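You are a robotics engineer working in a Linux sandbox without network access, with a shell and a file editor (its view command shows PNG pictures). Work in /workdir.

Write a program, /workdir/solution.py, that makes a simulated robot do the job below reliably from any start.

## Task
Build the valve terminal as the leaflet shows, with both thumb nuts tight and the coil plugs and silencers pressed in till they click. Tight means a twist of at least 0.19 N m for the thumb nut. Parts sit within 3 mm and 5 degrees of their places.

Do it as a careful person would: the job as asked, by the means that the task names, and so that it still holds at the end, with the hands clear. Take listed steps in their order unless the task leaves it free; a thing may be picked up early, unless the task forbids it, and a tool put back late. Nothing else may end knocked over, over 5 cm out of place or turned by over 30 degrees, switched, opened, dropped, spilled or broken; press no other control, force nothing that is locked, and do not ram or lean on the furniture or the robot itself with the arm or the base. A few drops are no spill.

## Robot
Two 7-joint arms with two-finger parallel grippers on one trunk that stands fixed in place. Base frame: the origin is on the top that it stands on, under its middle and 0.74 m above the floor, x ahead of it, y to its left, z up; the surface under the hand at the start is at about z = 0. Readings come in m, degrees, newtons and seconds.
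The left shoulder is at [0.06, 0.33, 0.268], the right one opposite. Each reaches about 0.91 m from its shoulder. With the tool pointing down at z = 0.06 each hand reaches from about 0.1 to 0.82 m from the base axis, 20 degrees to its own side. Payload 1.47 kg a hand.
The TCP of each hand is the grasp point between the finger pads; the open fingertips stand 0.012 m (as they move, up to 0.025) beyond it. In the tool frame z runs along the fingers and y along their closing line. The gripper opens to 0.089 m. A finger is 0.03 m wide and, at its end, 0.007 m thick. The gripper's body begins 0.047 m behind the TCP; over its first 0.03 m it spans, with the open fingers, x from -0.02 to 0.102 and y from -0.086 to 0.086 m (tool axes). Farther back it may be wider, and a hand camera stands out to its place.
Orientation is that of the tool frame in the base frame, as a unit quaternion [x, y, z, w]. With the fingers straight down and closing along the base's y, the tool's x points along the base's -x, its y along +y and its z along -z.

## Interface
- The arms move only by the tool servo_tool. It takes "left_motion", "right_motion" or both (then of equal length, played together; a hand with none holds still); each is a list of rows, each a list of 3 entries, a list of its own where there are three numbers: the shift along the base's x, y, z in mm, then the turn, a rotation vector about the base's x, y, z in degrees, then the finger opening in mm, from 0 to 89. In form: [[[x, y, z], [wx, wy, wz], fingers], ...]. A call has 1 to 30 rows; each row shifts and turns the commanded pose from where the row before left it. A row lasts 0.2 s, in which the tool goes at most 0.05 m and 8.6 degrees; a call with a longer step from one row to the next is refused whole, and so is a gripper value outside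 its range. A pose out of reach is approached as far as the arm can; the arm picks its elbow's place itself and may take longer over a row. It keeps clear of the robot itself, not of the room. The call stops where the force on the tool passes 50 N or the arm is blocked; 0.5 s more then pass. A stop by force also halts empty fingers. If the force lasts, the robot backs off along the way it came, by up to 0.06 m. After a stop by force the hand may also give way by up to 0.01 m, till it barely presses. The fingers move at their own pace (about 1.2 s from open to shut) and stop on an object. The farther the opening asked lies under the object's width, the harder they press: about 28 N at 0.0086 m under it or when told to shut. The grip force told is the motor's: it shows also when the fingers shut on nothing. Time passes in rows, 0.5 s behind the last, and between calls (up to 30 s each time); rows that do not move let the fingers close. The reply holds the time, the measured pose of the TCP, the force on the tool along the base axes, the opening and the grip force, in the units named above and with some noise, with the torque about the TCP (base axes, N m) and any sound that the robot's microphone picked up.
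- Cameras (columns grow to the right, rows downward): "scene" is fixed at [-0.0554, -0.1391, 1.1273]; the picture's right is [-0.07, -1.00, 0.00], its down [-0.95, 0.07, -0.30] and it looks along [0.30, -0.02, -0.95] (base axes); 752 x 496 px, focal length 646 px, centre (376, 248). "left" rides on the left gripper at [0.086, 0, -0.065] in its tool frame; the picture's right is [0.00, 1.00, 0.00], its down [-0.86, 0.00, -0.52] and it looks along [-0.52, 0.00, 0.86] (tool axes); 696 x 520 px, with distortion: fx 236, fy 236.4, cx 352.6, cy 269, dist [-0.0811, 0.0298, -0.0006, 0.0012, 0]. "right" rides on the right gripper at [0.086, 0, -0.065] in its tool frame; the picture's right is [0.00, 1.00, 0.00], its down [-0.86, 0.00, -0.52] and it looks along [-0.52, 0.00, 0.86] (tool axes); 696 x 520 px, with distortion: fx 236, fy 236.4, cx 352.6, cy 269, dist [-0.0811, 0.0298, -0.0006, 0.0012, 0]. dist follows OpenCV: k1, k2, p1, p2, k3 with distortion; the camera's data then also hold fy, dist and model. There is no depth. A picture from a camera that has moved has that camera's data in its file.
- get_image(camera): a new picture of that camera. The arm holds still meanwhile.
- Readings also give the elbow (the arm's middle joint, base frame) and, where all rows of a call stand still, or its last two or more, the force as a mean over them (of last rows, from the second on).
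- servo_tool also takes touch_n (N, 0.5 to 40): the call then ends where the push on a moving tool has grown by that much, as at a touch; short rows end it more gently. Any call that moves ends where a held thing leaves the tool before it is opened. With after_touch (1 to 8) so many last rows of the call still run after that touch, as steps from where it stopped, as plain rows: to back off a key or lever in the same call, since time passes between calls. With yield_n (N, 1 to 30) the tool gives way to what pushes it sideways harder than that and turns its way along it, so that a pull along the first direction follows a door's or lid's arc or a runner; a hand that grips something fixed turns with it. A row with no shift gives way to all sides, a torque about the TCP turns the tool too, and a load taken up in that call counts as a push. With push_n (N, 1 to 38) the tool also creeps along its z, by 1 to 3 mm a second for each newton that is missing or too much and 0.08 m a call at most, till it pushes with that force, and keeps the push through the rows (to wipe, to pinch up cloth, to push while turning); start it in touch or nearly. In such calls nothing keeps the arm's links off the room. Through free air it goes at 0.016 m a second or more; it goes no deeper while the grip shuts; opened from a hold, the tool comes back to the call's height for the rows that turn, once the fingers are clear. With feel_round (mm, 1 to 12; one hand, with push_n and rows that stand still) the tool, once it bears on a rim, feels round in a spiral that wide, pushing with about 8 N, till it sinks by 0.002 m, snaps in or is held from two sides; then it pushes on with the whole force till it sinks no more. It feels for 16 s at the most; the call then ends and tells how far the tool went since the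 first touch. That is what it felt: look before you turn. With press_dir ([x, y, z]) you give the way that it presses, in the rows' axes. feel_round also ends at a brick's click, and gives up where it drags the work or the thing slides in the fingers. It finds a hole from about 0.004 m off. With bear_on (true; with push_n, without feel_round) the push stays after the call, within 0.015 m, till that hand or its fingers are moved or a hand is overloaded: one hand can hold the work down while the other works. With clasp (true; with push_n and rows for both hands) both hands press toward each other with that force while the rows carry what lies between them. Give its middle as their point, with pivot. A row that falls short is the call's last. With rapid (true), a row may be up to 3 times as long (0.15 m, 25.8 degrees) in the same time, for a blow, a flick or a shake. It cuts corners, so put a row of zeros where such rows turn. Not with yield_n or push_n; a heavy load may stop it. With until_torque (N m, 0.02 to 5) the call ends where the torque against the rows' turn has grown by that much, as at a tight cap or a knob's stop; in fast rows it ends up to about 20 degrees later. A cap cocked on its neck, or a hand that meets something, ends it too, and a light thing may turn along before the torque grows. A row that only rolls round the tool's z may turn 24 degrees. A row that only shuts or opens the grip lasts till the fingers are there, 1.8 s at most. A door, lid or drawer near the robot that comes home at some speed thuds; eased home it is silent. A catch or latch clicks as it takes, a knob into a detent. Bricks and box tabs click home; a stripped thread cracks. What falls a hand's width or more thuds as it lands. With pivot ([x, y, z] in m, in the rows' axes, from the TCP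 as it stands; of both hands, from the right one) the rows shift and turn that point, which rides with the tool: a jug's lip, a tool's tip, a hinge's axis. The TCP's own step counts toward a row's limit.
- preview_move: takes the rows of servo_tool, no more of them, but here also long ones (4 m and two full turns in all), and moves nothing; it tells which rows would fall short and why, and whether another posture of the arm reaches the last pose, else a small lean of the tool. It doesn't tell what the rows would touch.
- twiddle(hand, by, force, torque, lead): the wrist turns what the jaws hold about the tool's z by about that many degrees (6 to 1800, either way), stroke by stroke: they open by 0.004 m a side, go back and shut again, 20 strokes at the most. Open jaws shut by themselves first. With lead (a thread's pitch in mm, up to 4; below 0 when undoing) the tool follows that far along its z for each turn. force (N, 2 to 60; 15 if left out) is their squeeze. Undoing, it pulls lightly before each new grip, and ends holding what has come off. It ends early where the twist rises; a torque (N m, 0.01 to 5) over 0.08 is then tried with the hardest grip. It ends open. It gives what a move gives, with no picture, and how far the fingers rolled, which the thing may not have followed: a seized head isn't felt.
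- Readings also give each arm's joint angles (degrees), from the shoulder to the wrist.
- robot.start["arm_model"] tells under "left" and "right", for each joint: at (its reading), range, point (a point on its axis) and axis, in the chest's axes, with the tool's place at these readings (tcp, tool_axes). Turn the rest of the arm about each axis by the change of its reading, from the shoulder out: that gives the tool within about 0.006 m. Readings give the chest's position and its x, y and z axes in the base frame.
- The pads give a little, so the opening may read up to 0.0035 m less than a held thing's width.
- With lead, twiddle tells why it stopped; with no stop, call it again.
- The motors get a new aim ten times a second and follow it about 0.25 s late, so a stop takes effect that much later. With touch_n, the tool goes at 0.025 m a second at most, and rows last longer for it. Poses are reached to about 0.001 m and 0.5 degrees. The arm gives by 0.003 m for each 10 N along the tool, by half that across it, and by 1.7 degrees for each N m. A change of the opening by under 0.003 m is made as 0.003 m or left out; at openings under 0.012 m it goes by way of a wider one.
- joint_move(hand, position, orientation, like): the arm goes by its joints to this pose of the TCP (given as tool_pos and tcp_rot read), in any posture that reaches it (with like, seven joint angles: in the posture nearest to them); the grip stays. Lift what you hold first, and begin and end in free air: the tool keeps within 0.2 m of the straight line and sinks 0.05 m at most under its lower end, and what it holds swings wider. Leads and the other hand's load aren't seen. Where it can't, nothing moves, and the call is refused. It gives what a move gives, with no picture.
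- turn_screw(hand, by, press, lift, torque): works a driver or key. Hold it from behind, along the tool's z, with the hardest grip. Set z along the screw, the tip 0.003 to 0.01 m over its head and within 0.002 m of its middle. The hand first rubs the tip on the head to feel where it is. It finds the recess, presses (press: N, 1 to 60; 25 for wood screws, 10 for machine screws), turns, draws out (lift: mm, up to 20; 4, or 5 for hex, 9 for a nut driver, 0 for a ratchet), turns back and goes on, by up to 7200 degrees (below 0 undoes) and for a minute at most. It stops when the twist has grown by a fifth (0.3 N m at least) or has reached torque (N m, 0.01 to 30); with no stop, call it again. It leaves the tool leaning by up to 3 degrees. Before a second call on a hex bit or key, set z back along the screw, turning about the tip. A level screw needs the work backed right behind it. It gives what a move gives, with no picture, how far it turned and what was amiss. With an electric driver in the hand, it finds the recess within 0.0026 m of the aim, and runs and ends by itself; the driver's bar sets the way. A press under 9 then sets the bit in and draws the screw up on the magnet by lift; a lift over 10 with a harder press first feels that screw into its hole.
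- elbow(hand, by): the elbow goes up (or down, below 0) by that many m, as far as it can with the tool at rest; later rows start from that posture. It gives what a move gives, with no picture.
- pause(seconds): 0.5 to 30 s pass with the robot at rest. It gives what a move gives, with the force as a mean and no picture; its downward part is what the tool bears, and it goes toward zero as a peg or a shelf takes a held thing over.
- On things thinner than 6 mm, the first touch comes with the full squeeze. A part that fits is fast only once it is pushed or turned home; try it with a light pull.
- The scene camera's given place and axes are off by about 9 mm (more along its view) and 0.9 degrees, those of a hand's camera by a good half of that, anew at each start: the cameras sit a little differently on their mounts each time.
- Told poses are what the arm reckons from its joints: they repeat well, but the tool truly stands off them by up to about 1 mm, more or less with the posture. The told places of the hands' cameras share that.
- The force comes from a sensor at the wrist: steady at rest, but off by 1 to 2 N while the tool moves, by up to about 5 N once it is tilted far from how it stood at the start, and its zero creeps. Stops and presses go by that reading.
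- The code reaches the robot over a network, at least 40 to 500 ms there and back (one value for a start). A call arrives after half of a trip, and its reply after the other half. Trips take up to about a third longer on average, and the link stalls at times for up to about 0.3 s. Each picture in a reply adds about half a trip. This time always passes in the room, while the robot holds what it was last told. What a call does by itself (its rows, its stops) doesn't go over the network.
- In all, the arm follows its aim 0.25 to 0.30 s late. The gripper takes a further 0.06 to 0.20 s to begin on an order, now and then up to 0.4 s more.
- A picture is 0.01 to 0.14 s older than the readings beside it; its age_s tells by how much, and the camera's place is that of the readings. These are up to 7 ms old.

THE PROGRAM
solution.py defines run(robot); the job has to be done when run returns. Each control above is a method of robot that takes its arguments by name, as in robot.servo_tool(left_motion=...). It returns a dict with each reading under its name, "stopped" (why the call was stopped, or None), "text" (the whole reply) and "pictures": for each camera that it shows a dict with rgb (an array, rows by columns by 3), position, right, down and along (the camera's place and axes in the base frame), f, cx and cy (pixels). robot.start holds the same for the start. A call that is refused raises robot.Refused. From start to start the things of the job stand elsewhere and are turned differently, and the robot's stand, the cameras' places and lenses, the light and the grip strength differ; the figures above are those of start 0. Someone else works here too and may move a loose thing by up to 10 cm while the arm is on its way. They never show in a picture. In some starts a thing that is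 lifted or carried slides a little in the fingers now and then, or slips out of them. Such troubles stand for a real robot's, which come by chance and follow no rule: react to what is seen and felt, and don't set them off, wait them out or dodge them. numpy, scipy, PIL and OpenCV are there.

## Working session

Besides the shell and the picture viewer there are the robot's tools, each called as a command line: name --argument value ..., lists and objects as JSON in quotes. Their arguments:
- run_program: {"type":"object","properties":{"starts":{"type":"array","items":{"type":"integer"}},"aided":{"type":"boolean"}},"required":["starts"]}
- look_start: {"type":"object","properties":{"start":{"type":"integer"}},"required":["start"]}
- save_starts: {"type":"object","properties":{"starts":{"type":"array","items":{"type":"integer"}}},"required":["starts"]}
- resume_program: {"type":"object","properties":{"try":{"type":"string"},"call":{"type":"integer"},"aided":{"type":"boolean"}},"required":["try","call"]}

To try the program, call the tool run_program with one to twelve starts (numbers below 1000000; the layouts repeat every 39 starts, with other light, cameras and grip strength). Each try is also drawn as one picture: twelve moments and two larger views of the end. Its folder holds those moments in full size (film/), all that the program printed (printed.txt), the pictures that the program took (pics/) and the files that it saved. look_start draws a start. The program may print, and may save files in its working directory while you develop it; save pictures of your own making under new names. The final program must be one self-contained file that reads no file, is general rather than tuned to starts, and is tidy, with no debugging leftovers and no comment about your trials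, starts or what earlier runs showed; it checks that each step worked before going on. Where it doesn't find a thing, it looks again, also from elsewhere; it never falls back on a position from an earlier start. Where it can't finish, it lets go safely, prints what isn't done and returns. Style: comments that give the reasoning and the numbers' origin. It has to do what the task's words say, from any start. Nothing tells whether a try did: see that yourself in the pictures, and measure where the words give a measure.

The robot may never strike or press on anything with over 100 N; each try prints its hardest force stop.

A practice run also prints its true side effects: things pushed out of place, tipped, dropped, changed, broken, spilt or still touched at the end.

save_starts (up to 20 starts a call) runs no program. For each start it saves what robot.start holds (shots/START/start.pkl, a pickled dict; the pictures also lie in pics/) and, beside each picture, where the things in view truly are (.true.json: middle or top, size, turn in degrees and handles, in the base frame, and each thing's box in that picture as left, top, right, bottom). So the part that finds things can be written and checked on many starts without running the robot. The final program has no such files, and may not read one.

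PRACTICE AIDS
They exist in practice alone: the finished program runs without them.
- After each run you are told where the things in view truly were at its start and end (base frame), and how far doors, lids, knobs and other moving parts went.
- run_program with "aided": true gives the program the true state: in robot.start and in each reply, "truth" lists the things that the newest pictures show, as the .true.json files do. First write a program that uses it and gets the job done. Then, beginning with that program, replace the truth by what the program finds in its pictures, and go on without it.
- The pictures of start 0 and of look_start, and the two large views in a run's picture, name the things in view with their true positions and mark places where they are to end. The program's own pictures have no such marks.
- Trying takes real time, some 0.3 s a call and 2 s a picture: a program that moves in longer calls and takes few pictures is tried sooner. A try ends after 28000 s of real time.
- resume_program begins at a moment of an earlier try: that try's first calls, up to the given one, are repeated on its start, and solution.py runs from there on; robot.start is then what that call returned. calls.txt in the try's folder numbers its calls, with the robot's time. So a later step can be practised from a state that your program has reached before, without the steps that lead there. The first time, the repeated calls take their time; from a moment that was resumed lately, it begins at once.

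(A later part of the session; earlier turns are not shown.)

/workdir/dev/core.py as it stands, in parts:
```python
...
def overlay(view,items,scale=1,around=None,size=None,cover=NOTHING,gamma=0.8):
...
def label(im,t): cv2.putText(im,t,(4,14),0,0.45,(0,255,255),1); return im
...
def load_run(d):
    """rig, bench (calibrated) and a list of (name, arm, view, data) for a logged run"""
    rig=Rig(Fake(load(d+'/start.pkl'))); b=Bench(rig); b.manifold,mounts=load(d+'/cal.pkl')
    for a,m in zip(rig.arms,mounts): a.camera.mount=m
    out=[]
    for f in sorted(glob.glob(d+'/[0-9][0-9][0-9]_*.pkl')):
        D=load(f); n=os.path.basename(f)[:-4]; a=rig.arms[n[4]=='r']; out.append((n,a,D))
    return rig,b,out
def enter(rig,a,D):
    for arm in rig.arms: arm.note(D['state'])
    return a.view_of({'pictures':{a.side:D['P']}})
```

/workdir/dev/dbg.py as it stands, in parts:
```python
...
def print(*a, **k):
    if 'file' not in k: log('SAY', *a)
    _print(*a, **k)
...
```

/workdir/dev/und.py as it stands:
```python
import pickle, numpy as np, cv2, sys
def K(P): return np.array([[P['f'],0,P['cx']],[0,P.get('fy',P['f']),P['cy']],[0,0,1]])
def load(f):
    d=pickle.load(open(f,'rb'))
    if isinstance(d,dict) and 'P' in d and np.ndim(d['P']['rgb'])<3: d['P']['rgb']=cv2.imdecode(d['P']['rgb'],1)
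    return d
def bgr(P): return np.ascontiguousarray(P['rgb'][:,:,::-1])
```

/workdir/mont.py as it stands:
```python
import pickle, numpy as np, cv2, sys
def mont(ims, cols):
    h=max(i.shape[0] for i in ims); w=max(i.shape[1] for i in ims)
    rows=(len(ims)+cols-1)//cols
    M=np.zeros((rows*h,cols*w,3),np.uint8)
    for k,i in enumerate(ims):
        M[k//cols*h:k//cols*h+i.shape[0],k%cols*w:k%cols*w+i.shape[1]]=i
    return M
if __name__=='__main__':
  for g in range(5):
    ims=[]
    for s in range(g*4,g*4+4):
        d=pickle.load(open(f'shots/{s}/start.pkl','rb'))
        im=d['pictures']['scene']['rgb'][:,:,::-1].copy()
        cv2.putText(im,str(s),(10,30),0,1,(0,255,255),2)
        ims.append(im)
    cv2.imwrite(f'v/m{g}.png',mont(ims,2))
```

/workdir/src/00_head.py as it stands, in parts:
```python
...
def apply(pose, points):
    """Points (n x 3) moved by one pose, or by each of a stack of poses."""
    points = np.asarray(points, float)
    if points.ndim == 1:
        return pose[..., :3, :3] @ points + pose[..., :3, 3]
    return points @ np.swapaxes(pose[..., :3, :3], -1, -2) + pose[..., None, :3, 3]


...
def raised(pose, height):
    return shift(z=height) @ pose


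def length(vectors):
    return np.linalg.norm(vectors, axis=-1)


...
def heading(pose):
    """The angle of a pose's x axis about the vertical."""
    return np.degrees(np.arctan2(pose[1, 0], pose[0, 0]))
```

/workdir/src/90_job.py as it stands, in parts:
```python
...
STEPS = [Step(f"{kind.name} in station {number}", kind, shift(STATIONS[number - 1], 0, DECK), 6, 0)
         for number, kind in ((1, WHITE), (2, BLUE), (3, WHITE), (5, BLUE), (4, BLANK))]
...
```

```bash
cd /workdir && cat src/90_job.py; cat dev/dbg.py; cat lg.sh
```

```text
# ---------------------------------------------------------------- the job

# A step of the leaflet: its part's place on the manifold, from how far above that the part slides on to it,
# and how far above it the part comes to rest: a nut on the thread's start, a push fit on its catch.
Step = namedtuple("Step", "name kind place depth rest")
BAR_FOOT, NUT_FOOT = DECK + 30, DECK + 40
STEPS = [Step(f"{kind.name} in station {number}", kind, shift(STATIONS[number - 1], 0, DECK), 6, 0)
         for number, kind in ((1, WHITE), (2, BLUE), (3, WHITE), (5, BLUE), (4, BLANK))]
STEPS += [Step("clamp bar", CLAMP, shift(0, STUDS[0][1], BAR_FOOT), STUD_TOP - BAR_FOOT + 1, 0)]
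STEPS += [Step(f"{side} thumb nut", THUMB, shift(x, y, NUT_FOOT), STUD_TOP - NUT_FOOT, 6)
          for side, (x, y) in zip(("left", "right"), STUDS)]
STEPS += [Step(f"coil plug in station {number}", COIL_PLUG, shift(STATIONS[number - 1], COIL_Y, DECK + COIL_TOP), 7.5, 4)
          for number in (1, 2, 3, 5)]
STEPS += [Step(f"{side} silencer", MUFFLER, shift(x, y, PORT_TOP - STEM), STEM, 1.5) for side, (x, y) in zip(("left", "right"), PORTS)]

NUTS = [step for step in STEPS if step.kind is THUMB]
Task = namedtuple("Task", "name action step")

PITCH = 1.0  # of the M6 studs
TIGHT = 0.26  # N m: the 0.19 that the task asks for, and a third more for the wrist's reading


@functools.lru_cache(maxsize=2)
def terminal(names):
    """The manifold with the parts of these steps on it, as one shape."""
    parts = [solid._replace(centre=solid.centre + step.place[:3, 3]) for step in STEPS if step.name in names
             for solid in step.kind.shape.solids]
    return Shape("terminal", MANIFOLD.solids + parts, spacing=1.5)


class Job:
    """Goes through the leaflet's steps, and checks each."""

    def __init__(self, robot):
        self.rig = Rig(robot)
        self.bench = Bench(self.rig)
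        self.lookout = Lookout(self.bench)
        self.hands = Hands(self.lookout)
        self.fitted = {}  # the things in place, by their steps' names
        self.tasks = []
        for step in STEPS:
            self.tasks.append(Task(f"fitting the {step.name}", self.install, step))
            if step.kind in (COIL_PLUG, MUFFLER):
                self.tasks.append(Task(f"pressing in the {step.name}", self.press_home, step))
            if step is NUTS[-1]:  # a nut tightened alone would lever the bar's other end up, so they take turns
                self.tasks += [Task(f"{verb} the {nut.name}", self.tighten, nut)
                               for verb, nut in zip(("tightening", "tightening", "retightening"), (step, *NUTS))]
        self.done = set()  # the tasks' names

    def left(self):
        return [task for task in self.tasks if task.name not in self.done]

    def build(self):
        self.lookout.begin()
        self.lookout.survey()
        for _ in range(8):
            if self.attempt(Task("making room", self.make_room, None)):
                break
        tries = Counter()
        while self.left():
            task = self.left()[0]
            tries[task.name] += 1
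            if tries[task.name] > 16:
                raise Setback(f"{task.name} does not succeed")
            if self.attempt(task):
                self.done.add(task.name)

    def attempt(self, task):
        """Has one go at a task, and clears up if that fails; tells whether the task is done."""
        try:
            return task.action(task.step)
        except Setback as setback:
            print(f"{task.name}: {setback}")
            self.hands.recover()
            return False

    def finish(self):
        """Lets go and takes both hands well away."""
        if self.bench.manifold is not None:
            self.hands.recover()
            for arm in self.rig.arms:
                with contextlib.suppress(Setback):  # an arm that finds no way stays where it is, in free air
                    arm.travel(arm.parking, self.bench.space(arm))

    # ------------------------------------------------ getting a part to its place

    def make_room(self, _):
        """Moves one part that the growing terminal would hem in into the open; tells whether there was none."""
        bench, last = self.bench, {step.kind: index for index, step in enumerate(STEPS)}
        for thing in [thing for thing in bench.things if thing.kind in last]:
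            later = [(bench.manifold @ step.place, solid) for step in STEPS[:last[thing.kind]] for solid in step.kind.shape.solids]
            near = Obstacles([(bench.manifold, SKYLINE)]).clearance(carry(thing.pose, thing.kind.spheres), 100) < 100
            if near and later and bench.hemmed_in(thing, later):
                if self.lookout.inspect(thing):
                    return False
                if self.shift(thing, bench.plan(thing, bench.manifold @ STEPS[last[thing.kind]].place, put_downs=(1,))):
                    return False
        return True

    def shift(self, thing, move):
        """Puts a part down elsewhere by a move, or drags it if there is none; tells whether there was a way."""
        if move:
            self.hands.pick(thing, move)
            self.hands.set_down(move.place)
        elif move := self.bench.plan_drag(thing):
            self.hands.drag(thing, move)
        return bool(move)

    def install(self, step):
        """Makes one move towards a step; tells whether its part is in place now."""
        bench, goal = self.bench, self.bench.manifold @ step.place
        things = sorted(self.lookout.find(step.kind), key=lambda thing: length(thing.middle - goal[:3, 3]))
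        easy = [(thing, move) for thing in things if (move := bench.plan(thing, goal, (0,))) and move_cost(move) < AWKWARD]
        others = ((thing, move) for thing in things if (move := bench.plan(thing, goal)))
        for thing, move in itertools.chain(sorted(easy, key=lambda plan: move_cost(plan[1])), others, zip(things, itertools.repeat(None))):
            if self.lookout.inspect(thing):
                return False
            if move and move.fits:
                self.hands.pick(thing, move)
                self.insert(step)
                return True
            if self.shift(thing, move):
                return False
        bench.barred.clear()
        raise Setback(f"there is no way to get hold of the {step.kind.name}")

    def manifold_in(self, arm, view, step, extra=()):
        """The manifold's pose as this picture shows it round a step's place, which cancels the errors of arm and camera."""
        shape = terminal(frozenset(self.fitted) - {step.name}).around(step.place[:3, 3], 100 + step.kind.shape.bounds.half[0])
        loose = [solid for thing in self.bench.things if not thing.fitted for solid in thing.solids]
        cover = Obstacles([(view.tool, solid) for solid in arm.cover(1.5)] + loose + list(extra))
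        return fit_pose(shape, self.bench.manifold, [(view, cover)], stiffness((0.8, 0.8, 0.5, 0.15, 0.15, 0.15)), (5, 4, 3, 2, 1.5, 1.5))

    def aim(self, step):
        """The tool's pose that puts the held part in its place, from one picture that shows both."""
        hold, arm = self.hands.hold, self.hands.hold.arm
        view = arm.look()
        if hold.lost or hold.measure(view) < 0.3:
            raise Setback(f"the {step.kind.name} does not sit well in the fingers")
        manifold = self.manifold_in(arm, view, step, [(view.tool @ hold.pose, solid) for solid in hold.shape.solids])
        tool = manifold @ inverse(self.bench.manifold) @ hold.move.place.pose @ inverse(hold.pose)
        # The planned pose has room; one that makes up for a slide may not.
        way = np.array([raised(tool, height) for height in (0, 8, 16, 30)])
        if (self.bench.space(arm).for_hand(way, hand_spheres(hold.move.grasp.width)).min() < -1
                or length(difference(tool, hold.move.place.pose @ hold.move.grasp.tool)[3:]) > 20):
            raise Setback(f"the {step.kind.name} has slid too far in the fingers")
        return tool

    def insert(self, step):
        """Takes the held part to its place and makes it fast there."""
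        hands, hold, arm = self.hands, self.hands.hold, self.hands.hold.arm
        hands.carry_to(hold.move.place)
        self.rig.heard = ""
        tool = self.aim(step)
        arm.go(raised(tool, max(LIFT, step.depth + 12)), touch_n=8)
        for _ in range(3):
            arm.go(raised(tool, step.depth + 8), touch_n=8, rest=1)
            tool = self.aim(step)
            arm.go(raised(tool, step.depth + 3), touch_n=8, rest=1)
            if self.seat(step, arm, tool):
                break
            if hold.lost:
                raise Setback(f"the {step.kind.name} slipped")
            arm.servo(raised(arm.aim, step.depth + 8 + tool[2, 3] - arm.aim[2, 3]), pace=8)
        else:
            raise Setback(f"the {step.kind.name} does not go in")
        hands.let_go(hold.move.place.opening)
        if step.kind is THUMB:
            self.run_down(step, arm, hold.thing, tool)
        hands.withdraw(arm)
        height = self.locate(step, arm, hold.thing)
        if abs(height - step.rest * (step.kind is not THUMB)) > 2.5:
            raise Setback(f"the {step.kind.name} stands {height:.1f} mm off its seat")
        hold.thing.pose, hold.thing.fitted = self.bench.manifold @ step.place, True
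        self.fitted[step.name] = hold.thing

    def seat(self, step, arm, tool):
        """Lowers the part by touch and feels for its way in if it stands on a rim; tells whether it came to rest."""
        arm.servo(raised(arm.aim, -step.depth - 8), pace=2, touch_n=5)
        if arm.tool[2, 3] - tool[2, 3] > step.rest + 1.5 and not self.hands.hold.lost:
            arm.servo(rest=3, push_n=8, feel_round=3, press_dir=[0, 0, -1])
        # A valve that has swivelled by 4 degrees in the fingers stays 2 mm high till it is let go.
        return not self.hands.hold.lost and arm.tool[2, 3] - tool[2, 3] < step.rest + min(3.5, 0.55 * (step.depth - step.rest))

    def locate(self, step, arm, thing):
        """Looks for a part that was let go on its place; gives how high it stands above its seat."""
        view, shape = arm.look(), step.kind.shape
        manifold = self.manifold_in(arm, view, step)
        cover = Obstacles(self.lookout.scene(arm, view.tool, [other for other in self.bench.things if other is not thing], grown=1))
        place = manifold @ step.place
        guesses = [raised(place, height) for height in np.arange(0, step.depth + 2, 3)]
        pose, backing = best_fit(view, shape, guesses, cover, stiffness((0.3, 0.3, 3, 0.5, 0.5, 0.5)))
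        if backing < 0.45:
            self.lose(step, thing)
        thing.pose = self.bench.manifold @ inverse(manifold) @ pose
        return pose[2, 3] - place[2, 3]

    def lose(self, step, thing):
        """Gives up a part that has left its place, so that it is searched for round there."""
        self.bench.things.remove(thing)
        self.lookout.upset.add(step.kind)
        self.lookout.suspect(thing.middle, 3)
        raise Setback(f"the {step.kind.name} is not on its place")

    # ------------------------------------------------ the nuts

    def twiddle(self, arm, degrees, **options):
        reply = self.rig.call("twiddle", hand=arm.side, by=degrees, force=15, lead=PITCH * np.sign(degrees), **options)
        arm.aim, arm.asked = arm.tool, arm.opening
        return reply

    def run_down(self, step, arm, thing, tool):
        """Turns a nut down its stud till it is just clear of the bar."""
        for _ in range(6):
            height = self.locate(step, arm, thing)
            if height < 0.9:
                return
            here = shift(*(tool[:3, 3] - arm.tool[:3, 3])) @ arm.tool  # over the stud, however the wrist is rolled
            arm.go(raised(here, height), pace=5, rest=1)
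            if self.twiddle(arm, max(90, 360 * min(height - 0.3, 4) / PITCH))["stopped"] and height < 5:
                return

    def come_over(self, step, grasps, gap):
        """Brings a hand plumb over a part on its place; gives the arm and the tool's pose for one of these grasps."""
        bench, thing = self.bench, self.fitted[step.name]
        options = [(access.cost + grasp.cost + 20 * arm.parked, arm, grasp, access) for arm in self.rig.arms for grasp in grasps
                   if (access := bench.access(arm, bench.space(arm, thing, parked=True), step.kind, grasp, thing.pose[None], (gap,)))]
        if not options:
            bench.barred.clear()
            raise Setback("neither hand gets at it")
        _, arm, grasp, access = min(options, key=lambda option: option[0])
        self.hands.approach(arm, access, access.pose @ grasp.tool)
        tool = self.manifold_in(arm, arm.look(), step, thing.solids) @ step.place @ grasp.tool
        with self.bench.barring(arm, tool):
            arm.go(raised(tool, LIFT), touch_n=8)
        return arm, tool

    def tighten(self, step):
        arm, tool = self.come_over(step, [THUMB.fitting[0]._replace(tool=twin @ THUMB.fitting[0].tool) for twin in THUMB.twins[::3]], 6)
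        arm.go(raised(tool, 1), pace=5, touch_n=8, rest=1)
        for _ in range(5):
            reply = self.twiddle(arm, 720, torque=TIGHT)
            # It is tight once a fresh grip meets the whole torque without turning it any further.
            if "rose to the torque" in (reply["stopped"] or "") and reply["fingers rolled"] < 45:
                self.hands.withdraw(arm)
                return True
        raise Setback("it does not get tight")

    # ------------------------------------------------ the push fits

    def press_home(self, step):
        """Presses a plug or silencer in with the shut fingertips, which unlike a grip leave it free to line itself up."""
        thing, top = self.fitted[step.name], 2 * step.kind.shape.middle
        arm, tool = self.come_over(step, pinch(top, -Z, X, 0) + pinch(top, -Z, Y, 0), 0)
        for force in (22, 30, 36):  # push fits take up to 30 N
            arm.go(raised(tool, step.rest + 6), pace=5, touch_n=8)
            if not arm.servo(raised(tool, -7), pace=2, touch_n=3):
                del self.fitted[step.name]
                self.done -= {task.name for task in self.tasks if task.step is step}
                self.lose(step, thing)
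            arm.press(force, yield_n=2)
            if clicked := "snap" in self.rig.heard:
                break
        height = arm.tool[2, 3] - tool[2, 3]
        self.hands.withdraw(arm)
        if height < (2.5 if clicked else 1.5):
            return True
        # It has jammed askew; a squeeze from either side sets it upright.
        for closing in X, Y:
            arm, tool = self.come_over(step, pinch(top - 14 * Z, -Z, closing, step.kind.fitting[0].width), 3)
            arm.go(raised(tool, height), pace=5, touch_n=8, rest=1)
            opening = arm.asked
            arm.grip(0)
            arm.grip(opening)
            self.hands.withdraw(arm)
        raise Setback(f"it stays {height:.1f} mm high")


def run(robot):
    job = Job(robot)
    try:
        job.build()
    except Setback as setback:
        print(f"Stopped: {setback}. Not done: {', '.join(task.name for task in job.left())}.")
    job.finish()
import pickle, os, time, traceback
np.set_printoptions(suppress=True, precision=2, linewidth=250)
LOG = open('log.txt', 'w')
def log(*a): print(*a, file=LOG, flush=True)
SKIP = ('left_', 'right_', 'chest', 't:', 'left joints', 'right joints')
G = dict(n=0, pics=0, truth=[], job=None, t0=time.time())
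_call = Rig.call
def _logged(self, control, **a):
    try: r = _call(self, control, **a)
    except self.robot.Refused as e:
        G['n'] += 1; log('   REFUSED', control, e, np.round(a.get('like', 0))); raise
    G['n'] += 1
    if r.get('truth') is not None and r.get('pictures'): G['truth'] = r['truth']
    keys = {k: v for k, v in r.items() if not k.startswith(SKIP) and not k.startswith('stopped') and k not in ('text', 'pictures', 'truth', 't', 'stopped', 'taken')}
    side = a.get('hand') or a.get('camera') or ('left' if 'left_motion' in a else 'right')
    arm = self.arms[side == 'right']
    opts = {k: v for k, v in a.items() if not k.endswith('_motion') and k not in ('position', 'orientation', 'like', 'hand', 'camera', 'press_dir')}
    extra = 'dq %.1f' % np.abs(arm.joints - a['like']).max() if control == 'joint_move' else ''
    if control == 'get_image':
        G['pics'] += 1; job = G['job']; P = dict(r['pictures'][side]); P['rgb'] = cv2.imencode('.png', np.asarray(P['rgb'], np.uint8))[1]
        h = job.hands.hold
        pickle.dump(dict(P=P, truth=r.get('truth'), state={k: v for k, v in self.arms[0].readings.items() if k not in ('pictures', 'truth', 'text', 'arm_model')},
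                         things=[(t.kind.name, t.pose, t.fitted, t.sharpness, t.trust) for t in job.bench.things], fitted=list(job.fitted), n=G['n'],
                         hold=h and (h.thing.kind.name, h.pose, tuple(h.move.grasp))), open('%03d_%s.pkl' % (G['pics'], side[0]), 'wb'))
        log('  #%d PIC %03d_%s' % (G['n'], G['pics'], side[0]), 'by', traceback.extract_stack()[-3].name); return r
    log('  #%d %.0fs %s %s' % (G['n'], self.arms[0].readings['t'], control[:5], side[0]), opts or '', arm.tool[:3, 3].round(1), 'F', arm.force, 'w %.1f' % arm.opening, 'T', arm.torque, 'q', arm.joints.round().astype(int), 'dR', difference(G.get('ref', arm.tool), arm.tool)[3:].round(1) if control != 'joint_move' and 'ref' in G else '', (r.get('stopped') or '')[:70], keys or '', extra)
    return r
Rig.call = _logged
def wrap(cls, name, after=None, before=None):
    old = getattr(cls, name)
    def new(self, *a, **k):
        b = before(self, *a, **k) if before else None
        r = old(self, *a, **k)
        if after: after(self, r, b, *a, **k)
        return r
    setattr(cls, name, new)
def truth_near(c, d=20): return [(u['name'][-6:], (1000 * np.array(u['centre']) - c).round(1), u['yaw'], u['tilt']) for u in G['truth'] if length(1000 * np.array(u['centre']) - c) < d]
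def _begun(self, *a):
    b = self.bench; pickle.dump((b.manifold, [x.camera.mount for x in b.rig.arms]), open('cal.pkl', 'wb')); pickle.dump(self.sheets[0][0], open('tent.pkl', 'wb'))
    log('BEGUN M', b.manifold[:2, 3], round(heading(b.manifold), 1), len(self.sightings), 'tent', self.sheets[0][0][:2, 3], [difference(x.camera.told_mount, x.camera.mount) for x in b.rig.arms])
wrap(Lookout, 'begin', _begun)
def _obs(self, r, b, arm, view):
    old, t0 = b; now = self.bench.things
    f = lambda t: '%s(%.0f,%.0f,%.0f|%.0f s%.1f t%.1f)' % (t.kind.name.replace('silencer holder', 'holder')[:5], *t.middle, heading(t.pose), t.sharpness, t.trust)
    log('   obs %d things %.1fs' % (len(now), time.time() - t0), ' '.join('-' + f(t) for t in old if t not in now and not any(length(u.middle - t.middle) < 8 and u.kind is t.kind for u in now)), ' '.join('+' + f(t) for t in now if t not in old))
wrap(Lookout, 'observe', _obs, lambda self, *a: (list(self.bench.things), time.time()))
wrap(Lookout, 'search', None, lambda self: log('SEARCH'))
wrap(Lookout, 'inspect', lambda self, r, b, t: r and log('INSPECTED', t.kind.name, t.middle))
wrap(Hands, 'drag', lambda self, r, b, t, d: log('   truth after', truth_near(b, 80)), lambda self, t, d: (log('DRAG', t.kind.name, t.middle.round(), d.arm.side, 'way', d.way.round(), 'tool z', d.access.pose[:3, 2], 'cost %.0f' % d.access.cost), t.middle)[1])
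wrap(Job, 'attempt', lambda self, r, b, task: log('DONE' if r else 'AGAIN', task.name, '%.0fs' % self.rig.arms[0].readings['t']))
wrap(Hands, 'pick', None, lambda self, t, m: log('PICK', t.kind.name, t.middle.round(), m.arm.side, 'fits' if m.fits else 'STAGE to %s' % m.place.pose[:3, 3].round(), 'cost %.0f %.0f %.0f' % (m.grasp.cost, m.pick.cost, m.place.cost), 'real %.0f' % (time.time() - G['t0'])))
def _held(self, r, b, thing, move):
    tm = shift(*self.shape.middle); log('   hold vs plan', difference(inverse(move.grasp.tool) @ tm, self.pose @ tm))
wrap(Hold, '__init__', _held)
def _meas(self, r, b, view):
    tm = shift(*self.shape.middle); log('   measure %.2f' % r, difference(b @ tm, self.pose @ tm), 'truth', truth_near(apply(view.tool @ self.pose, self.shape.middle)))
wrap(Hold, 'measure', _meas, lambda self, v: self.pose)
wrap(Job, 'manifold_in', lambda self, r, b, arm, view, step, *a: log('   manifold', difference(self.bench.manifold @ step.place, r @ step.place)))
wrap(Job, 'seat', lambda self, r, b, step, arm, tool: log('SEAT', step.name, r, 'from', b, 'to', difference(tool, arm.tool)), lambda self, step, arm, tool: (G.update(ref=tool), difference(tool, arm.tool))[1])
wrap(Job, 'come_over', lambda self, r, b, *a: G.update(ref=r[1]))
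wrap(Hands, 'withdraw', lambda *a: G.pop('ref', 0))
wrap(Job, 'locate', lambda self, r, b, step, arm, thing: log('   locate %.1f b %.2f' % (r, G['backing']), truth_near(apply(self.bench.manifold @ step.place, step.kind.shape.middle))))
_bf = best_fit
def best_fit(*a):
    r = _bf(*a); G['backing'] = r[1]; return r
_refine = refine
def refine(view, thing, cover, prior):
    p = thing.middle; r = _refine(view, thing, cover, prior)
    if prior is not ON_TABLE: log('   low %.2f' % r, thing.middle - p, 'truth', truth_near(thing.middle))
    return r
_print = print
def print(*a, **k):
    if 'file' not in k: log('SAY', *a)
    _print(*a, **k)
wrap(Job, '__init__', lambda self, r, b, robot: (G.update(job=self), pickle.dump(robot.start, open('start.pkl', 'wb'))))
_run = run
def run(robot):
    try: _run(robot)
    except Exception: log(traceback.format_exc()); raise
    finally: print('real %.0f cpu %.0f sim %.0f calls %d pics %d fitted %d' % (time.time() - G['t0'], time.process_time(), G['job'].rig.arms[0].readings['t'], G['n'], G['pics'], len(G['job'].fitted)))
#!/bin/bash
for d in runs/$1*; do f=$d/log.txt; echo "== $d"
grep -vE "^  #" $f | cut -c1-${2:-200}; grep -E "left the|reach|sound|passed its|blocked" $f | cut -c1-300; done
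```

```bash
cd /workdir && for n in 2 17; do echo "=== $n"; grep -n -B22 -m1 "not on its place" runs/025_start$n/log.txt | cut -c1-230; done; cat dev/core.py; cat dev/show.py
```

```text
=== 2
1071-  #783 1712s servo r  [172.2  43.6  55. ] F [-0.9  0.5 -1.1] w 18.1 T [-0.15 -0.05  0.1 ] q [  23   47   50  104  -13   86 -144] dR    
1072-  #784 1713s servo r  [173.1  43.8 105.1] F [-0.9  0.  -0.9] w 18.1 T [-0.09 -0.06  0.07] q [  21   42   53  103  -10   91 -144] dR    
1073-  #785 1715s joint r  [218.3  26.9 116. ] F [-0.4  0.5  0.1] w 18.1 T [-0.08 -0.09  0.03] q [  31   24   43  111  -19   84 -130] dR    dq 0.8
1074-  #786 1716s joint r  [263.6  19.4 172.4] F [-0.1  0.3 -0.5] w 18.1 T [-0.09 -0.05 -0.01] q [  42    7   31  120  -27   77 -116] dR    dq 0.3
1075-  #787 1718s joint r  [294.9  -2.7 135.1] F [ 0.7  0.  -0.8] w 18.1 T [-0.01 -0.01  0.01] q [ 61  -8  10 151 -69  44 -54] dR    dq 3.2
1076-  #788 PIC 133_r by aim
1077-   measure 0.87 [ 0.13  0.05  0.31 -0.   -0.    0.  ] truth [('l plug', array([ 0.5, -0.5, -0.4]), -180.0, 0)]
1078-   manifold [-0.04  1.26  0.01 -0.06 -0.31  0.1 ]
1079-  #789 1719s servo r {'touch_n': 8} [294.6  -1.3 134.7] F [ 0.8  0.1 -1. ] w 18.1 T [-0.03 -0.03 -0.01] q [ 61  -8  10 150 -69  44 -54] dR    
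1080-  #790 1720s servo r {'touch_n': 8} [294.9  -1.5 125.5] F [ 0.8  0.  -0.9] w 18.1 T [-0.03 -0.02 -0.01] q [ 60  -6  10 150 -71  44 -52] dR    
1081-  #791 PIC 134_r by aim
1082-   measure 0.88 [ 0.01  0.12  0.03 -0.    0.    0.  ] truth [('l plug', array([ 0.3,  0.4, -0.5]), -180.0, 0)]
1083-   manifold [ 0.06  1.13 -0.25 -0.12 -0.26  0.05]
1084-  #792 1722s servo r {'touch_n': 8} [295.   -1.4 120.2] F [ 0.7  0.  -0.9] w 18.1 T [-0.01 -0.02  0.  ] q [ 60  -5  10 150 -72  44 -50] dR    
1085-  #793 1723s servo r {'touch_n': 5} [295.3  -1.8 117.7] F [ 0.9 -0.8  1.2] w 18.1 T [-0.04 -0.07 -0.02] q [ 60  -5  11 150 -73  44 -50] dR [ 0.2 -0.2 -0.1] stopped in row 5 (right hand): the force on the tool changed by as mu
1086-  #794 1741s servo r {'push_n': 8, 'feel_round': 3} [293.6  -1.4 113.5] F [  2.6 -12.1  11.2] w 18.1 T [-0.36 -0.36 -0.25] q [ 60  -3  13 150 -76  47 -48] dR [-1.7 -3.   1.5]  {'the right tool went since the first touch': [-0
1087-SEAT coil plug in station 5 True from [-0.2  -0.03 10.39  0.23 -0.04 -0.1 ] to [-1.6  -0.03  3.69 -1.67 -2.96  1.47]
1088-  #795 1742s servo r  [293.6  -1.6 113.6] F [ 0.7  0.  -0.7] w 24.1 T [-0.01 -0.02 -0.02] q [ 60  -3  13 150 -76  47 -48] dR [-1.7 -3.   1.5]   
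1089-  #796 1744s servo r  [290.3   4.1 135. ] F [ 0.8 -0.1 -0.9] w 24.1 T [-0.01 -0.03  0.01] q [ 60  -7  13 150 -71  46 -53] dR [-1.  -2.1  2.2]   
1090-  #797 1744s servo r  [290.6   4.2 145.5] F [ 0.8  0.1 -0.9] w 24.1 T [-0.03 -0.04 -0.03] q [ 60  -9  13 150 -69  46 -55] dR [-1.  -2.1  2.1]   
1091-  #798 PIC 135_r by locate
1092-   manifold [-0.07  1.   -0.19 -0.08 -0.37  0.08]
1093:SAY fitting the coil plug in station 5: the coil plug is not on its place
=== 17
650-  #466 1456s joint r  [  47.3 -191.9  839.1] F [ 0.3  1.1 -0.3] w 18.0 T [0.   0.05 0.04] q [ 93 -54   0  80   2  77  58] dR    dq 3.3
651-  #467 1457s joint r  [ 194.8 -454.3  848.1] F [-0.6  1.3 -0.9] w 18.0 T [ 0.09  0.04 -0.14] q [ 85 -60 -24  53  10  97  46] dR    dq 0.5
652-  #468 1459s joint r  [ 271.2 -114.5  765.6] F [ 0.4  0.9 -0.5] w 18.0 T [-0.06  0.03 -0.03] q [ 77 -39 -12  81 -12  79   8] dR    dq 1.0
653-  #469 1461s joint r  [337.1  83.  488.6] F [-0.4  0.3 -0.7] w 18.0 T [-0.04 -0.07 -0.06] q [ 65 -18   2 108 -32  60 -31] dR    dq 2.3
654-  #470 1464s joint r  [295.7  69.8 136.3] F [-0.4 -0.1 -1. ] w 18.0 T [ 0.   -0.11 -0.01] q [ 67   2   3 136 -54  42 -69] dR    dq 9.2
655-  #471 PIC 085_r by aim
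656-   measure 0.59 [ 0.16 -0.27  0.5   0.    0.   -0.  ] truth [('l plug', array([-0.1,  0.2, -0.2]), -180.0, 0)]
657-   manifold [ 0.63 -0.4   0.03 -0.01  0.14 -0.  ]
658-  #472 1466s servo r {'touch_n': 8} [297.1  69.6 137.1] F [-0.3 -0.6 -0.8] w 18.0 T [ 0.05 -0.07  0.02] q [ 67   2   3 136 -54  42 -69] dR    
659-  #473 1467s servo r {'touch_n': 8} [296.8  69.9 127.2] F [-0.5 -0.6 -0.7] w 18.0 T [ 0.05 -0.09  0.02] q [ 67   4   3 136 -55  42 -67] dR    
660-  #474 PIC 086_r by aim
661-   measure 0.64 [ 0.04 -0.47  0.14 -0.    0.   -0.  ] truth [('l plug', array([-0.2,  0.8, -0.2]), -180.0, 0)]
662-   manifold [ 0.39 -0.51  0.25 -0.02  0.14 -0.01]
663-  #475 1469s servo r {'touch_n': 8} [297.   70.  123.4] F [-0.6 -0.5 -0.7] w 18.0 T [ 0.04 -0.09  0.02] q [ 67   4   3 136 -56  41 -66] dR    
664-  #476 1471s servo r {'touch_n': 5} [297.3  70.1 118.6] F [-0.2 -0.9  1.3] w 18.0 T [ 0.03 -0.16  0.  ] q [ 67   5   3 136 -56  41 -66] dR [-0.2 -0.1  0.1] stopped in row 6 (right hand): the force on the tool changed by as muc
665-  #477 1489s servo r {'push_n': 8, 'feel_round': 3} [297.   70.  115.4] F [-7.3  3.5  4.5] w 18.0 T [0.13 0.01 0.11] q [ 66   5   5 136 -58  41 -62] dR [ 0.8 -0.8 -1.4]  {'the right tool went since the first touch': [-0.0002, 
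666-SEAT coil plug in station 3 True from [ 0.61  0.18 11.54 -0.15 -0.08  0.09] to [ 0.61  0.18  3.54  0.8  -0.8  -1.41]
667-  #478 1490s servo r  [296.8  69.9 115.2] F [-0.5 -0.4 -0.6] w 23.9 T [ 0.02 -0.09  0.02] q [ 66   5   5 136 -58  41 -62] dR [ 0.8 -0.8 -1.4]   
668-  #479 1492s servo r  [301.2  65.  136.7] F [-0.5 -0.7 -0.9] w 23.9 T [ 0.05 -0.12  0.04] q [ 65   2   5 136 -54  42 -68] dR [ 0.2 -0.7 -0.9]   
669-  #480 1493s servo r  [302.   65.5 146.5] F [-0.5 -0.4 -0.7] w 23.9 T [ 0.03 -0.08  0.01] q [ 65   1   5 136 -53  43 -69] dR [ 0.2 -0.7 -0.9]   
670-  #481 PIC 087_r by locate
671-   manifold [ 0.32 -0.55 -0.29  0.01  0.14  0.01]
672:SAY fitting the coil plug in station 3: the coil plug is not on its place
import sys,glob,pickle,json,time,os
sys.path.insert(0,'/workdir/dev'); sys.path.insert(0,'/workdir')
for _f in sorted(glob.glob('/workdir/src/*.py')): exec(compile(open(_f).read(),_f,'exec'))
from mont import mont
np.set_printoptions(suppress=True,precision=2,linewidth=200)
def load(f):
    d=pickle.load(open(f,'rb'))
    if isinstance(d,dict) and 'P' in d and np.ndim(d['P']['rgb'])<3: d['P']['rgb']=cv2.imdecode(d['P']['rgb'],1)
    return d
def tool_of(st,h):
    T=shift(*(1000*np.array(st[h+'_tool_pos']))); T[:3,:3]=Rotation.from_quat(st[h+'_tcp_rot']).as_matrix(); return T
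def start_view(s,h):
    d=load(f'/workdir/shots/{s}/start.pkl'); T=tool_of(d,h); c=Camera(d['pictures'][h],T)
    return View(c,d['pictures'][h],1000*d[h+'_grip_width'])
def file_view(f,cam,h):
    d=load(f); return View(cam,d['P'],1000*d['state'][h+'_grip_width'])
NOTHING=Obstacles([])
def overlay(view,items,scale=1,around=None,size=None,cover=NOTHING,gamma=0.8):
    im=(255*(np.clip(view.rgb[:,:,::-1],0,255)/255)**gamma).astype(np.uint8); o=np.zeros(2)
    if around is not None:
        c=view.pixels(np.array([around]))[0]; o=np.round(c-np.array(size)/2)
        im=cv2.warpAffine(im,np.array([[1,0,-o[0]],[0,1,-o[1]]],float),tuple(size))
    im=cv2.resize(im,None,fx=scale,fy=scale,interpolation=cv2.INTER_CUBIC)
    for shape,pose in items:
        p=apply(pose,shape.outline(apply(inverse(pose),view.eye))[0])
        if len(p)==0: continue
        p=p[~cover.hide(view.eye,p-2*unit(p-view.eye),0.6)]
        if len(p)==0: continue
        for u in (view.pixels(p)-o+0.5)*scale-0.5:
            if np.abs(u).max()<1e4: cv2.circle(im,tuple(np.round(u).astype(int)),0 if scale<2 else 1,(0,255,0),-1)
    return cv2.rotate(im,cv2.ROTATE_180)
def label(im,t): cv2.putText(im,t,(4,14),0,0.45,(0,255,255),1); return im
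def truth_pose(t):
    n=t['name']; c=1000*np.array(t['centre'])
    return c,t['yaw'],t['tilt']
class Fake:
    def __init__(self,start): self.start=start
    class Refused(Exception): pass
def load_run(d):
    """rig, bench (calibrated) and a list of (name, arm, view, data) for a logged run"""
    rig=Rig(Fake(load(d+'/start.pkl'))); b=Bench(rig); b.manifold,mounts=load(d+'/cal.pkl')
    for a,m in zip(rig.arms,mounts): a.camera.mount=m
    out=[]
    for f in sorted(glob.glob(d+'/[0-9][0-9][0-9]_*.pkl')):
        D=load(f); n=os.path.basename(f)[:-4]; a=rig.arms[n[4]=='r']; out.append((n,a,D))
    return rig,b,out
def enter(rig,a,D):
    for arm in rig.arms: arm.note(D['state'])
    return a.view_of({'pictures':{a.side:D['P']}})
import sys; sys.path.insert(0,'dev'); sys.path.insert(0,'.')
from und import *; from mont import mont
# show.py out cols scale crop(l,t,r,b or -) files...
out,cols,sc,crop=sys.argv[1],int(sys.argv[2]),float(sys.argv[3]),sys.argv[4]
ims=[]
for f in sys.argv[5:]:
    im=bgr(load(f)['P']) if f.endswith('pkl') else cv2.imread(f)
    if crop!='-':
        l,t,r,b=map(int,crop.split(',')); im=im[t:b,l:r]
    im=cv2.resize(im,None,fx=sc,fy=sc,interpolation=cv2.INTER_CUBIC if sc>1 else cv2.INTER_AREA)
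    if im.shape[1]!=752*sc and 'scene' not in f and 'film' not in f and not f.startswith('v/'): im=cv2.rotate(im,cv2.ROTATE_180)
    cv2.putText(im,f.split('/')[-1][:-4],(5,18),0,0.6,(0,255,255),1)
    ims.append(im)
cv2.imwrite('v/'+out+'.png',mont(ims,cols))
```

```bash
cd /workdir && grep -h "locate" runs/025_start*/log.txt | awk '{print $2, $4}' | sort -k2 -n | awk '{printf "%s/%s ", $1, $2}'; echo; ls runs/025_start2 | head -20; cat /tmp/fall.txt | tail -30 | cut -c1-200; tail -22 /tmp/move.txt | cut -c1-200
```

```text
PIC/by PIC/by PIC/by PIC/by PIC/by PIC/by PIC/by PIC/by PIC/by PIC/by PIC/by PIC/by PIC/by PIC/by PIC/by PIC/by PIC/by PIC/by PIC/by PIC/by PIC/by PIC/by PIC/by PIC/by PIC/by PIC/by PIC/by PIC/by PIC/by PIC/by PIC/by PIC/by PIC/by PIC/by PIC/by PIC/by PIC/by PIC/by PIC/by PIC/by PIC/by PIC/by PIC/by PIC/by PIC/by PIC/by PIC/by PIC/by PIC/by PIC/by PIC/by PIC/by PIC/by PIC/by PIC/by PIC/by PIC/by PIC/by PIC/by PIC/by PIC/by PIC/by PIC/by PIC/by PIC/by PIC/by PIC/by PIC/by PIC/by PIC/by PIC/by PIC/by PIC/by PIC/by PIC/by PIC/by PIC/by PIC/by PIC/by PIC/by PIC/by PIC/by PIC/by PIC/by PIC/by PIC/by PIC/by PIC/by PIC/by PIC/by PIC/by PIC/by PIC/by PIC/by PIC/by PIC/by PIC/by PIC/by PIC/by PIC/by PIC/by PIC/by PIC/by PIC/by PIC/by PIC/by PIC/by PIC/by PIC/by PIC/by PIC/by PIC/by PIC/by PIC/by PIC/by PIC/by PIC/by PIC/by PIC/by PIC/by PIC/by PIC/by PIC/by PIC/by PIC/by PIC/by PIC/by PIC/by PIC/by PIC/by PIC/by PIC/by PIC/by PIC/by PIC/by PIC/by PIC/by PIC/by PIC/by PIC/by PIC/by PIC/by PIC/by PIC/by PIC/by PIC/by PIC/by PIC/by PIC/by PIC/by PIC/by PIC/by PIC/by PIC/by PIC/by PIC/by PIC/by PIC/by PIC/by PIC/by PIC/by PIC/by PIC/by PIC/by PIC/by PIC/by PIC/by PIC/by PIC/by PIC/by PIC/by PIC/by PIC/by PIC/by PIC/by PIC/by PIC/by PIC/by PIC/by PIC/by PIC/by PIC/by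 PIC/by PIC/by PIC/by PIC/by PIC/by PIC/by PIC/by PIC/by PIC/by PIC/by PIC/by PIC/by PIC/by PIC/by PIC/by PIC/by PIC/by PIC/by PIC/by PIC/by PIC/by PIC/by PIC/by PIC/by PIC/by PIC/by 2.7/0.52 4.6/0.58 3.1/0.65 3.6/0.65 4.6/0.73 3.3/0.74 5.8/0.74 -0.5/0.75 0.8/0.76 2.4/0.76 2.5/0.76 -0.2/0.77 -0.4/0.79 3.8/0.81 4.8/0.83 -1.0/0.84 0.4/0.84 0.9/0.84 4.2/0.84 -0.4/0.85 0.0/0.85 0.3/0.85 0.7/0.85 0.8/0.85 0.9/0.85 -0.2/0.86 2.7/0.86 4.2/0.86 -0.2/0.87 0.2/0.87 0.5/0.87 3.6/0.87 4.1/0.87 -0.6/0.88 6.8/0.88 7.0/0.88 0.8/0.89 1.0/0.89 1.2/0.89 2.8/0.89 5.7/0.89 6.5/0.89 -0.1/0.90 -0.2/0.90 0.2/0.90 0.5/0.90 1.2/0.90 3.1/0.90 3.2/0.90 4.1/0.90 5.5/0.90 5.8/0.90 6.9/0.90 0.0/0.91 0.1/0.91 0.4/0.91 0.4/0.91 0.5/0.91 0.6/0.91 1.0/0.91 1.0/0.91 2.4/0.91 3.8/0.91 6.5/0.91 6.9/0.91 -0.4/0.92 0.1/0.92 0.2/0.92 0.6/0.92 0.6/0.92 0.7/0.92 1.0/0.92 4.3/0.92 5.5/0.92 5.9/0.92 6.8/0.92 -0.1/0.93 0.1/0.93 0.5/0.93 0.6/0.93 0.8/0.93 0.9/0.93 1.0/0.93 1.2/0.93 2.5/0.93 3.0/0.93 3.3/0.93 3.7/0.93 4.5/0.93 -0.1/0.94 0.7/0.94 0.8/0.94 0.9/0.94 1.0/0.94 1.1/0.94 1.1/0.94 1.1/0.94 3.1/0.94 3.3/0.94 4.1/0.94 4.6/0.94 5.6/0.94 -0.0/0.95 -0.5/0.95 -0.6/0.95 0.1/0.95 0.1/0.95 0.2/0.95 0.3/0.95 0.4/0.95 0.5/0.95 0.5/0.95 0.5/0.95 0.7/0.95 2.4/0.95 2.9/0.95 3.4/0.95 3.5/0.95 4.0/0.95 4.3/0.95 4.4/0.95 -0.0/0.96 -0.0/0.96 -0.1/0.96 -0.2/0.96 -0.2/0.96 -0.2/0.96 -0.3/0.96 -0.3/0.96 -0.7/0.96 0.0/0.96 0.1/0.96 0.1/0.96 0.4/0.96 0.4/0.96 0.5/0.96 0.5/0.96 1.0/0.96 2.9/0.96 4.1/0.96 4.6/0.96 5.7/0.96 5.8/0.96 6.6/0.96 -0.4/0.97 -0.7/0.97 0.2/0.97 0.6/0.97 0.6/0.97 0.6/0.97 0.7/0.97 0.8/0.97 1.0/0.97 1.3/0.97 1.4/0.97 3.3/0.97 3.5/0.97 3.9/0.97 4.0/0.97 4.1/0.97 4.5/0.97 6.1/0.97 6.2/0.97 -0.0/0.98 -0.1/0.98 -0.1/0.98 -0.4/0.98 0.0/0.98 0.3/0.98 0.3/0.98 0.6/0.98 0.7/0.98 0.7/0.98 0.8/0.98 0.8/0.98 0.9/0.98 1.0/0.98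 1.3/0.98 3.0/0.98 3.9/0.98 4.0/0.98 4.4/0.98 -0.4/0.99 -0.8/0.99 0.2/0.99 0.2/0.99 0.3/0.99 0.5/0.99 0.6/0.99 0.9/0.99 1.1/0.99 1.6/0.99 4.1/0.99 -0.0/1.00 -0.4/1.00 -0.5/1.00 0.4/1.00 0.7/1.00 0.7/1.00 2.9/1.00 6.8/1.00 
001_r.pkl
002_r.pkl
003_r.pkl
004_l.pkl
005_l.pkl
006_l.pkl
007_r.pkl
008_r.pkl
009_l.pkl
010_r.pkl
011_r.pkl
012_r.pkl
013_r.pkl
014_l.pkl
015_l.pkl
016_l.pkl
017_l.pkl
018_l.pkl
019_l.pkl
020_l.pkl
11 111 white valve in station 3 rest 5 [362. 462.  17.] [-391.   63.   17.] True ['l> 20+1+2', 'l> 20+10+12', 'l 0+12+14'] 5.2s
11 111 right silencer rest 0 [ 101. -191.    8.] [ 264. -194.    8.] True ['drag l [69. 14.  0.] lean 45 c11', 'l 3+44+8'] 10.8s
12 112 white valve in station 1 rest 5 [356. 380.  17.] [-209.   52.   17.] True ['l> 20+1+9', 'l> 20+8+12', 'r 0+2+2'] 4.4s
12 112 blue valve in station 2 rest 2 [238. 695.  11.] [-523.  -66.   11.] True ['l> 17+2+2', 'l> 24+1+16', 'r 0+3+12'] 9.2s
12 112 right thumb nut rest 2 [ 291. -168.    9.] [339. -13.   9.] True ['l> 20+4+15', 'r> 20+1+21', 'r 0+4+2'] 14.7s
12 112 coil plug in station 1 rest 2 [415. 167.  14.] [  4. 112.  14.] True ['drag r [-8. 39.  0.] lean 0 c13', 'l> 19+13+34', 'l 0+29+5'] 16.3s
13 113 blue valve in station 2 rest 1 [407. 129.  11.] [-59. 110.  11.] True ['drag r [ -8. -39.   0.] lean 0 c12', 'r> 17+2+15', 'r> 24+12+23', 'r 0+2+11'] 10.7s
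13 113 blue valve in station 5 rest 3 [143. 226.  27.] [-155. -154.   27.] True ['drag r [-14. -69.   0.] lean 45 c18', 'r> 20+5+15', 'r 0+15+1'] 8.6s
13 113 left thumb nut rest 2 [ 446. -278.    9.] [349. 150.   9.] True ['l> 20+2+14', 'r> 20+3+25', 'r 0+1+2'] 11.4s
14 114 white valve in station 1 rest 3 [144. 132.  27.] [ -65. -161.   27.] True ['r> 13+2+2', 'r> 20+1+24', 'r 0+3+1'] 3.2s
14 114 clamp bar rest 0 [245.  25.   5.] [ 43. -61.   5.] True ['drag r [-33.  22.   0.] lean 0 c14', 'l 0+15+12'] 8.0s
14 114 left thumb nut rest 1 [168.  46.  12.] [  21. -137.   12.] True ['r> 13+3+2', 'l> 20+12+23', 'r 0+1+2'] 20.8s
14 114 right thumb nut rest 2 [389.  17.   9.] [51. 84.  9.] True ['r> 20+8+26', 'l> 20+1+16', 'r 0+1+1'] 7.2s
15 115 blue valve in station 2 rest 5 [268. 389.  17.] [ -96. -185.   17.] True ['l> 13+10+4', 'l> 20+3+9', 'l 0+3+23'] 7.7s
15 115 white valve in station 3 rest 2 [552. 433.  11.] [-327.  -14.   11.] True ['l> 17+1+10', 'l> 24+2+12', 'l 0+3+26'] 4.1s
15 115 coil plug in station 3 rest 0 [ 193. -206.    9.] [380. 180.   9.] True ['noroute', 'l> 12+30+22', 'l 0+8+9'] 29.2s
15 115 left silencer rest 1 [ 287. -155.   25.] [277. 211.  25.] True ['l> 19+1+1', 'l> 19+0+19', 'l 3+28+2'] 89.5s
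16 116 white valve in station 1 rest 1 [223. 343.  11.] [-423.  -27.   11.] True ['drag r [ 14. -69.   0.] lean 25 c14', 'l> 24+7+11', 'l> 24+1+26', 'r 0+2+2'] 8.7s
16 116 blue valve in station 5 rest 1 [286. 402.  11.] [-482.   36.   11.] True ['l> 24+8+11', 'l> 24+1+25', 'l 0+17+2'] 3.5s
16 116 left thumb nut rest 2 [  37. -158.    9.] [  78. -213.    9.] True ['l> 20+2+4', 'r> 20+11+2', 'r 0+9+1'] 10.9s
16 116 coil plug in station 1 rest 2 [ 359. -156.   14.] [ 76. 109.  14.] True ['l> 12+0+0', 'l> 19+1+19', 'r 0+22+5'] 6.1s
17 117 blue valve in station 2 rest 1 [180. 161.  11.] [ -92. -121.   11.] True ['r> 17+8+11', 'l> 24+12+10', 'r 0+2+12'] 3.0s
17 117 white valve in station 3 rest 2 [218. 287.  11.] [-217.  -82.   11.] True ['r> 17+57+17', 'r> 24+1+27', 'r 0+16+11'] 5.2s
18 118 blue valve in station 2 rest 4 [311. 384.  27.] [-214.    9.   27.] True ['l> 13+19+2', 'l> 20+2+5', 'r 0+1+12'] 4.0s
18 118 clamp bar rest 0 [155. 231.   5.] [ -61. -147.    5.] False ['drag r [-17.  11.   0.] lean 25 c13'] 24.2s
18 118 left thumb nut rest 1 [ 444. -119.   12.] [290. 143.  12.] True ['r> 20+7+2', 'l> 20+2+5', 'r 0+1+5'] 7.7s
18 118 coil plug in station 3 rest 1 [61. 15. 14.] [ 155. -241.   13.] False [] 0.9s
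19 119 white valve in station 1 rest 5 [372. -10.  17.] [83. 70. 17.] True ['r> 13+9+11', 'l> 20+17+4', 'l 0+1+12'] 4.0s
19 119 blue valve in station 2 rest 5 [263. 344.  17.] [-270.  -38.   17.] True ['r> 20+9+4', 'l> 20+17+6', 'r 12+21+12'] 11.4s
n 278 fail 3 moves Counter({2: 130, 1: 89, 3: 56, 4: 2, 0: 1}) flipped 0 noroute 1 time 5.6 max 89.5
2 202 clamp bar rest 0 [237. 104.   5.] [-35. -63.   5.] True ['drag r [-22.  33.   0.] lean 0 c13', 'r 0+3+14'] 15.3s
2 202 coil plug in station 2 rest 0 [ 379. -164.    9.] [234.  78.   9.] True ['drag l [22. 33.  0.] lean 0 c14', 'r 0+9+5'] 8.9s
2 202 coil plug in station 3 rest 0 [ 239. -115.    9.] [185. -61.   9.] True ['drag l [-58. -39.   0.] lean 0 c14', 'l> 12+2+10', 'r 3+11+9'] 10.9s
3 203 left silencer rest 0 [170. 217.   8.] [-147. -131.    8.] True ['drag r [-39. -58.   0.] lean 25 c11', 'l 3+15+14'] 8.4s
5 205 clamp bar rest 0 [ 434. -117.    5.] [-115.  133.    5.] True ['drag r [-33.  22.   0.] lean 0 c13', 'l 0+2+12'] 11.5s
6 206 coil plug in station 1 rest 0 [366.  13.   9.] [ 57. 115.   9.] True ['drag l [-17. -11.   0.] lean 0 c12', 'r 0+26+5'] 8.1s
7 207 clamp bar rest 0 [102. 244.   5.] [-125. -197.    5.] False ['drag r [-39. -58.   0.] lean 45 c11'] 17.3s
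8 208 clamp bar rest 0 [  86. -257.    5.] [ 128. -214.    5.] False ['drag l [-14.  69.   0.] lean 45 c10', 'drag l [-33.  22.   0.] lean 25 c18'] 22.5s
9 209 clamp bar rest 0 [224.  87.   5.] [-17. -76.   5.] True ['drag r [-58. -39.   0.] lean 0 c14', 'r 0+2+14'] 8.2s
13 213 blue valve in station 5 rest 0 [228. 330.  30.] [-260.  -70.   30.] False [] 0.5s
15 215 coil plug in station 2 rest 0 [64. 53.  9.] [286. -93.   9.] True ['drag r [14. 69.  0.] lean 0 c31', 'r> 12+7+11', 'r 0+20+16'] 10.7s
15 215 left silencer rest 0 [ 310. -243.    8.] [323. 289.   8.] True ['noroute', 'r> 12+37+14', 'r 0+28+17'] 13.9s
17 217 left silencer rest 0 [380.  38.   8.] [31. 80.  8.] False ['drag r [20.  4.  0.] lean 0 c12', 'drag l [-4. 20.  0.] lean 0 c13'] 19.2s
n 278 fail 4 moves Counter({1: 179, 2: 95, 3: 3, 0: 1}) flipped 0 noroute 1 time 2.7 max 22.5
```

```bash
cd /workdir && for n in 5 13 18 15; do echo "=== $n"; grep -n -B7 "not on its place" runs/025_start$n/log.txt | grep -E "PIC|SEAT|SAY|feel" | cut -c1-200 | head -12; done; cat > dev/t40.py <<'EOF'
from core import *
# pictures where locate failed
cases=sys.argv[1:]
ims=[]
for c in cases:
    s,pic,stepname=c.split(':')
    rig,b,out=load_run(f'runs/{s}')
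    n,a,D=[o for o in out if o[0].startswith(pic)][0]
    v=enter(rig,a,D); step=[x for x in STEPS if stepname in x.name][0]
    place=b.manifold@step.place
    c0=apply(place,step.kind.shape.middle)
    print(c,[(u['name'],(1000*np.array(u['centre'])-c0).round(1),u['yaw'],u['tilt']) for u in D['truth'] if length(1000*np.array(u['centre'])-c0)<25], heading(place))
    ims.append(label(overlay(v,[(step.kind.shape,raised(place,step.rest))],4,c0,(110,110)),c))
cv2.imwrite('v/out.png',mont(ims,3))
EOF
```

```text
=== 5
771-  #550 1314s servo r {'push_n': 8, 'feel_round': 3} [ 337.8 -228.8  115. ] F [  2.8 -13.3   9.5] w 18.2 T [-0.33  0.22  0.18] q [ 18   6  -4 131   8  79  10] dR [-0.9  0.6  0.7]  {'the right tool 
772-SEAT coil plug in station 3 True from [-0.01  0.26 10.15 -0.03 -0.21 -0.21] to [ 1.69  1.36  3.35 -0.94  0.63  0.68]
776-  #554 PIC 102_r by locate
778:SAY fitting the coil plug in station 3: the coil plug is not on its place
=== 13
596-  #415 1206s servo l {'push_n': 8, 'feel_round': 3} [316.6 122.8 114.5] F [-10.7  -4.6   6.7] w 17.9 T [0.02 0.34 0.21] q [ 47   5   5 132 -21  73 -28] dR [-0.6  1.7 -1.7]  {'the left tool went si
597-SEAT coil plug in station 1 True from [ 0.65 -0.13 11.18  0.29  0.14  0.1 ] to [ 1.15  0.67  3.38 -0.63  1.65 -1.71]
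601-  #419 PIC 084_l by locate
603:SAY fitting the coil plug in station 1: the coil plug is not on its place
=== 18
889-  #647 1667s servo r {'push_n': 8, 'feel_round': 3} [320.8 304.4  80.7] F [ 0.6 -0.4  2. ] w 14.8 T [-0.03  0.02  0.01] q [60 45  1 82 38 48 95] dR [-6.1  0.6  2. ] stopped in row 3 (right hand): 
890-SEAT left silencer True from [-0.4   0.07 16.41  0.27  0.02  0.16] to [-8.4  -0.83  1.11 -6.15  0.56  2.01]
894-  #651 PIC 110_r by locate
896:SAY fitting the left silencer: the silencer is not on its place
=== 15
441-  #309 PIC 060_r by locate
446-  #312 PIC 061_r by locate
448:SAY fitting the left thumb nut: the thumb nut is not on its place
```

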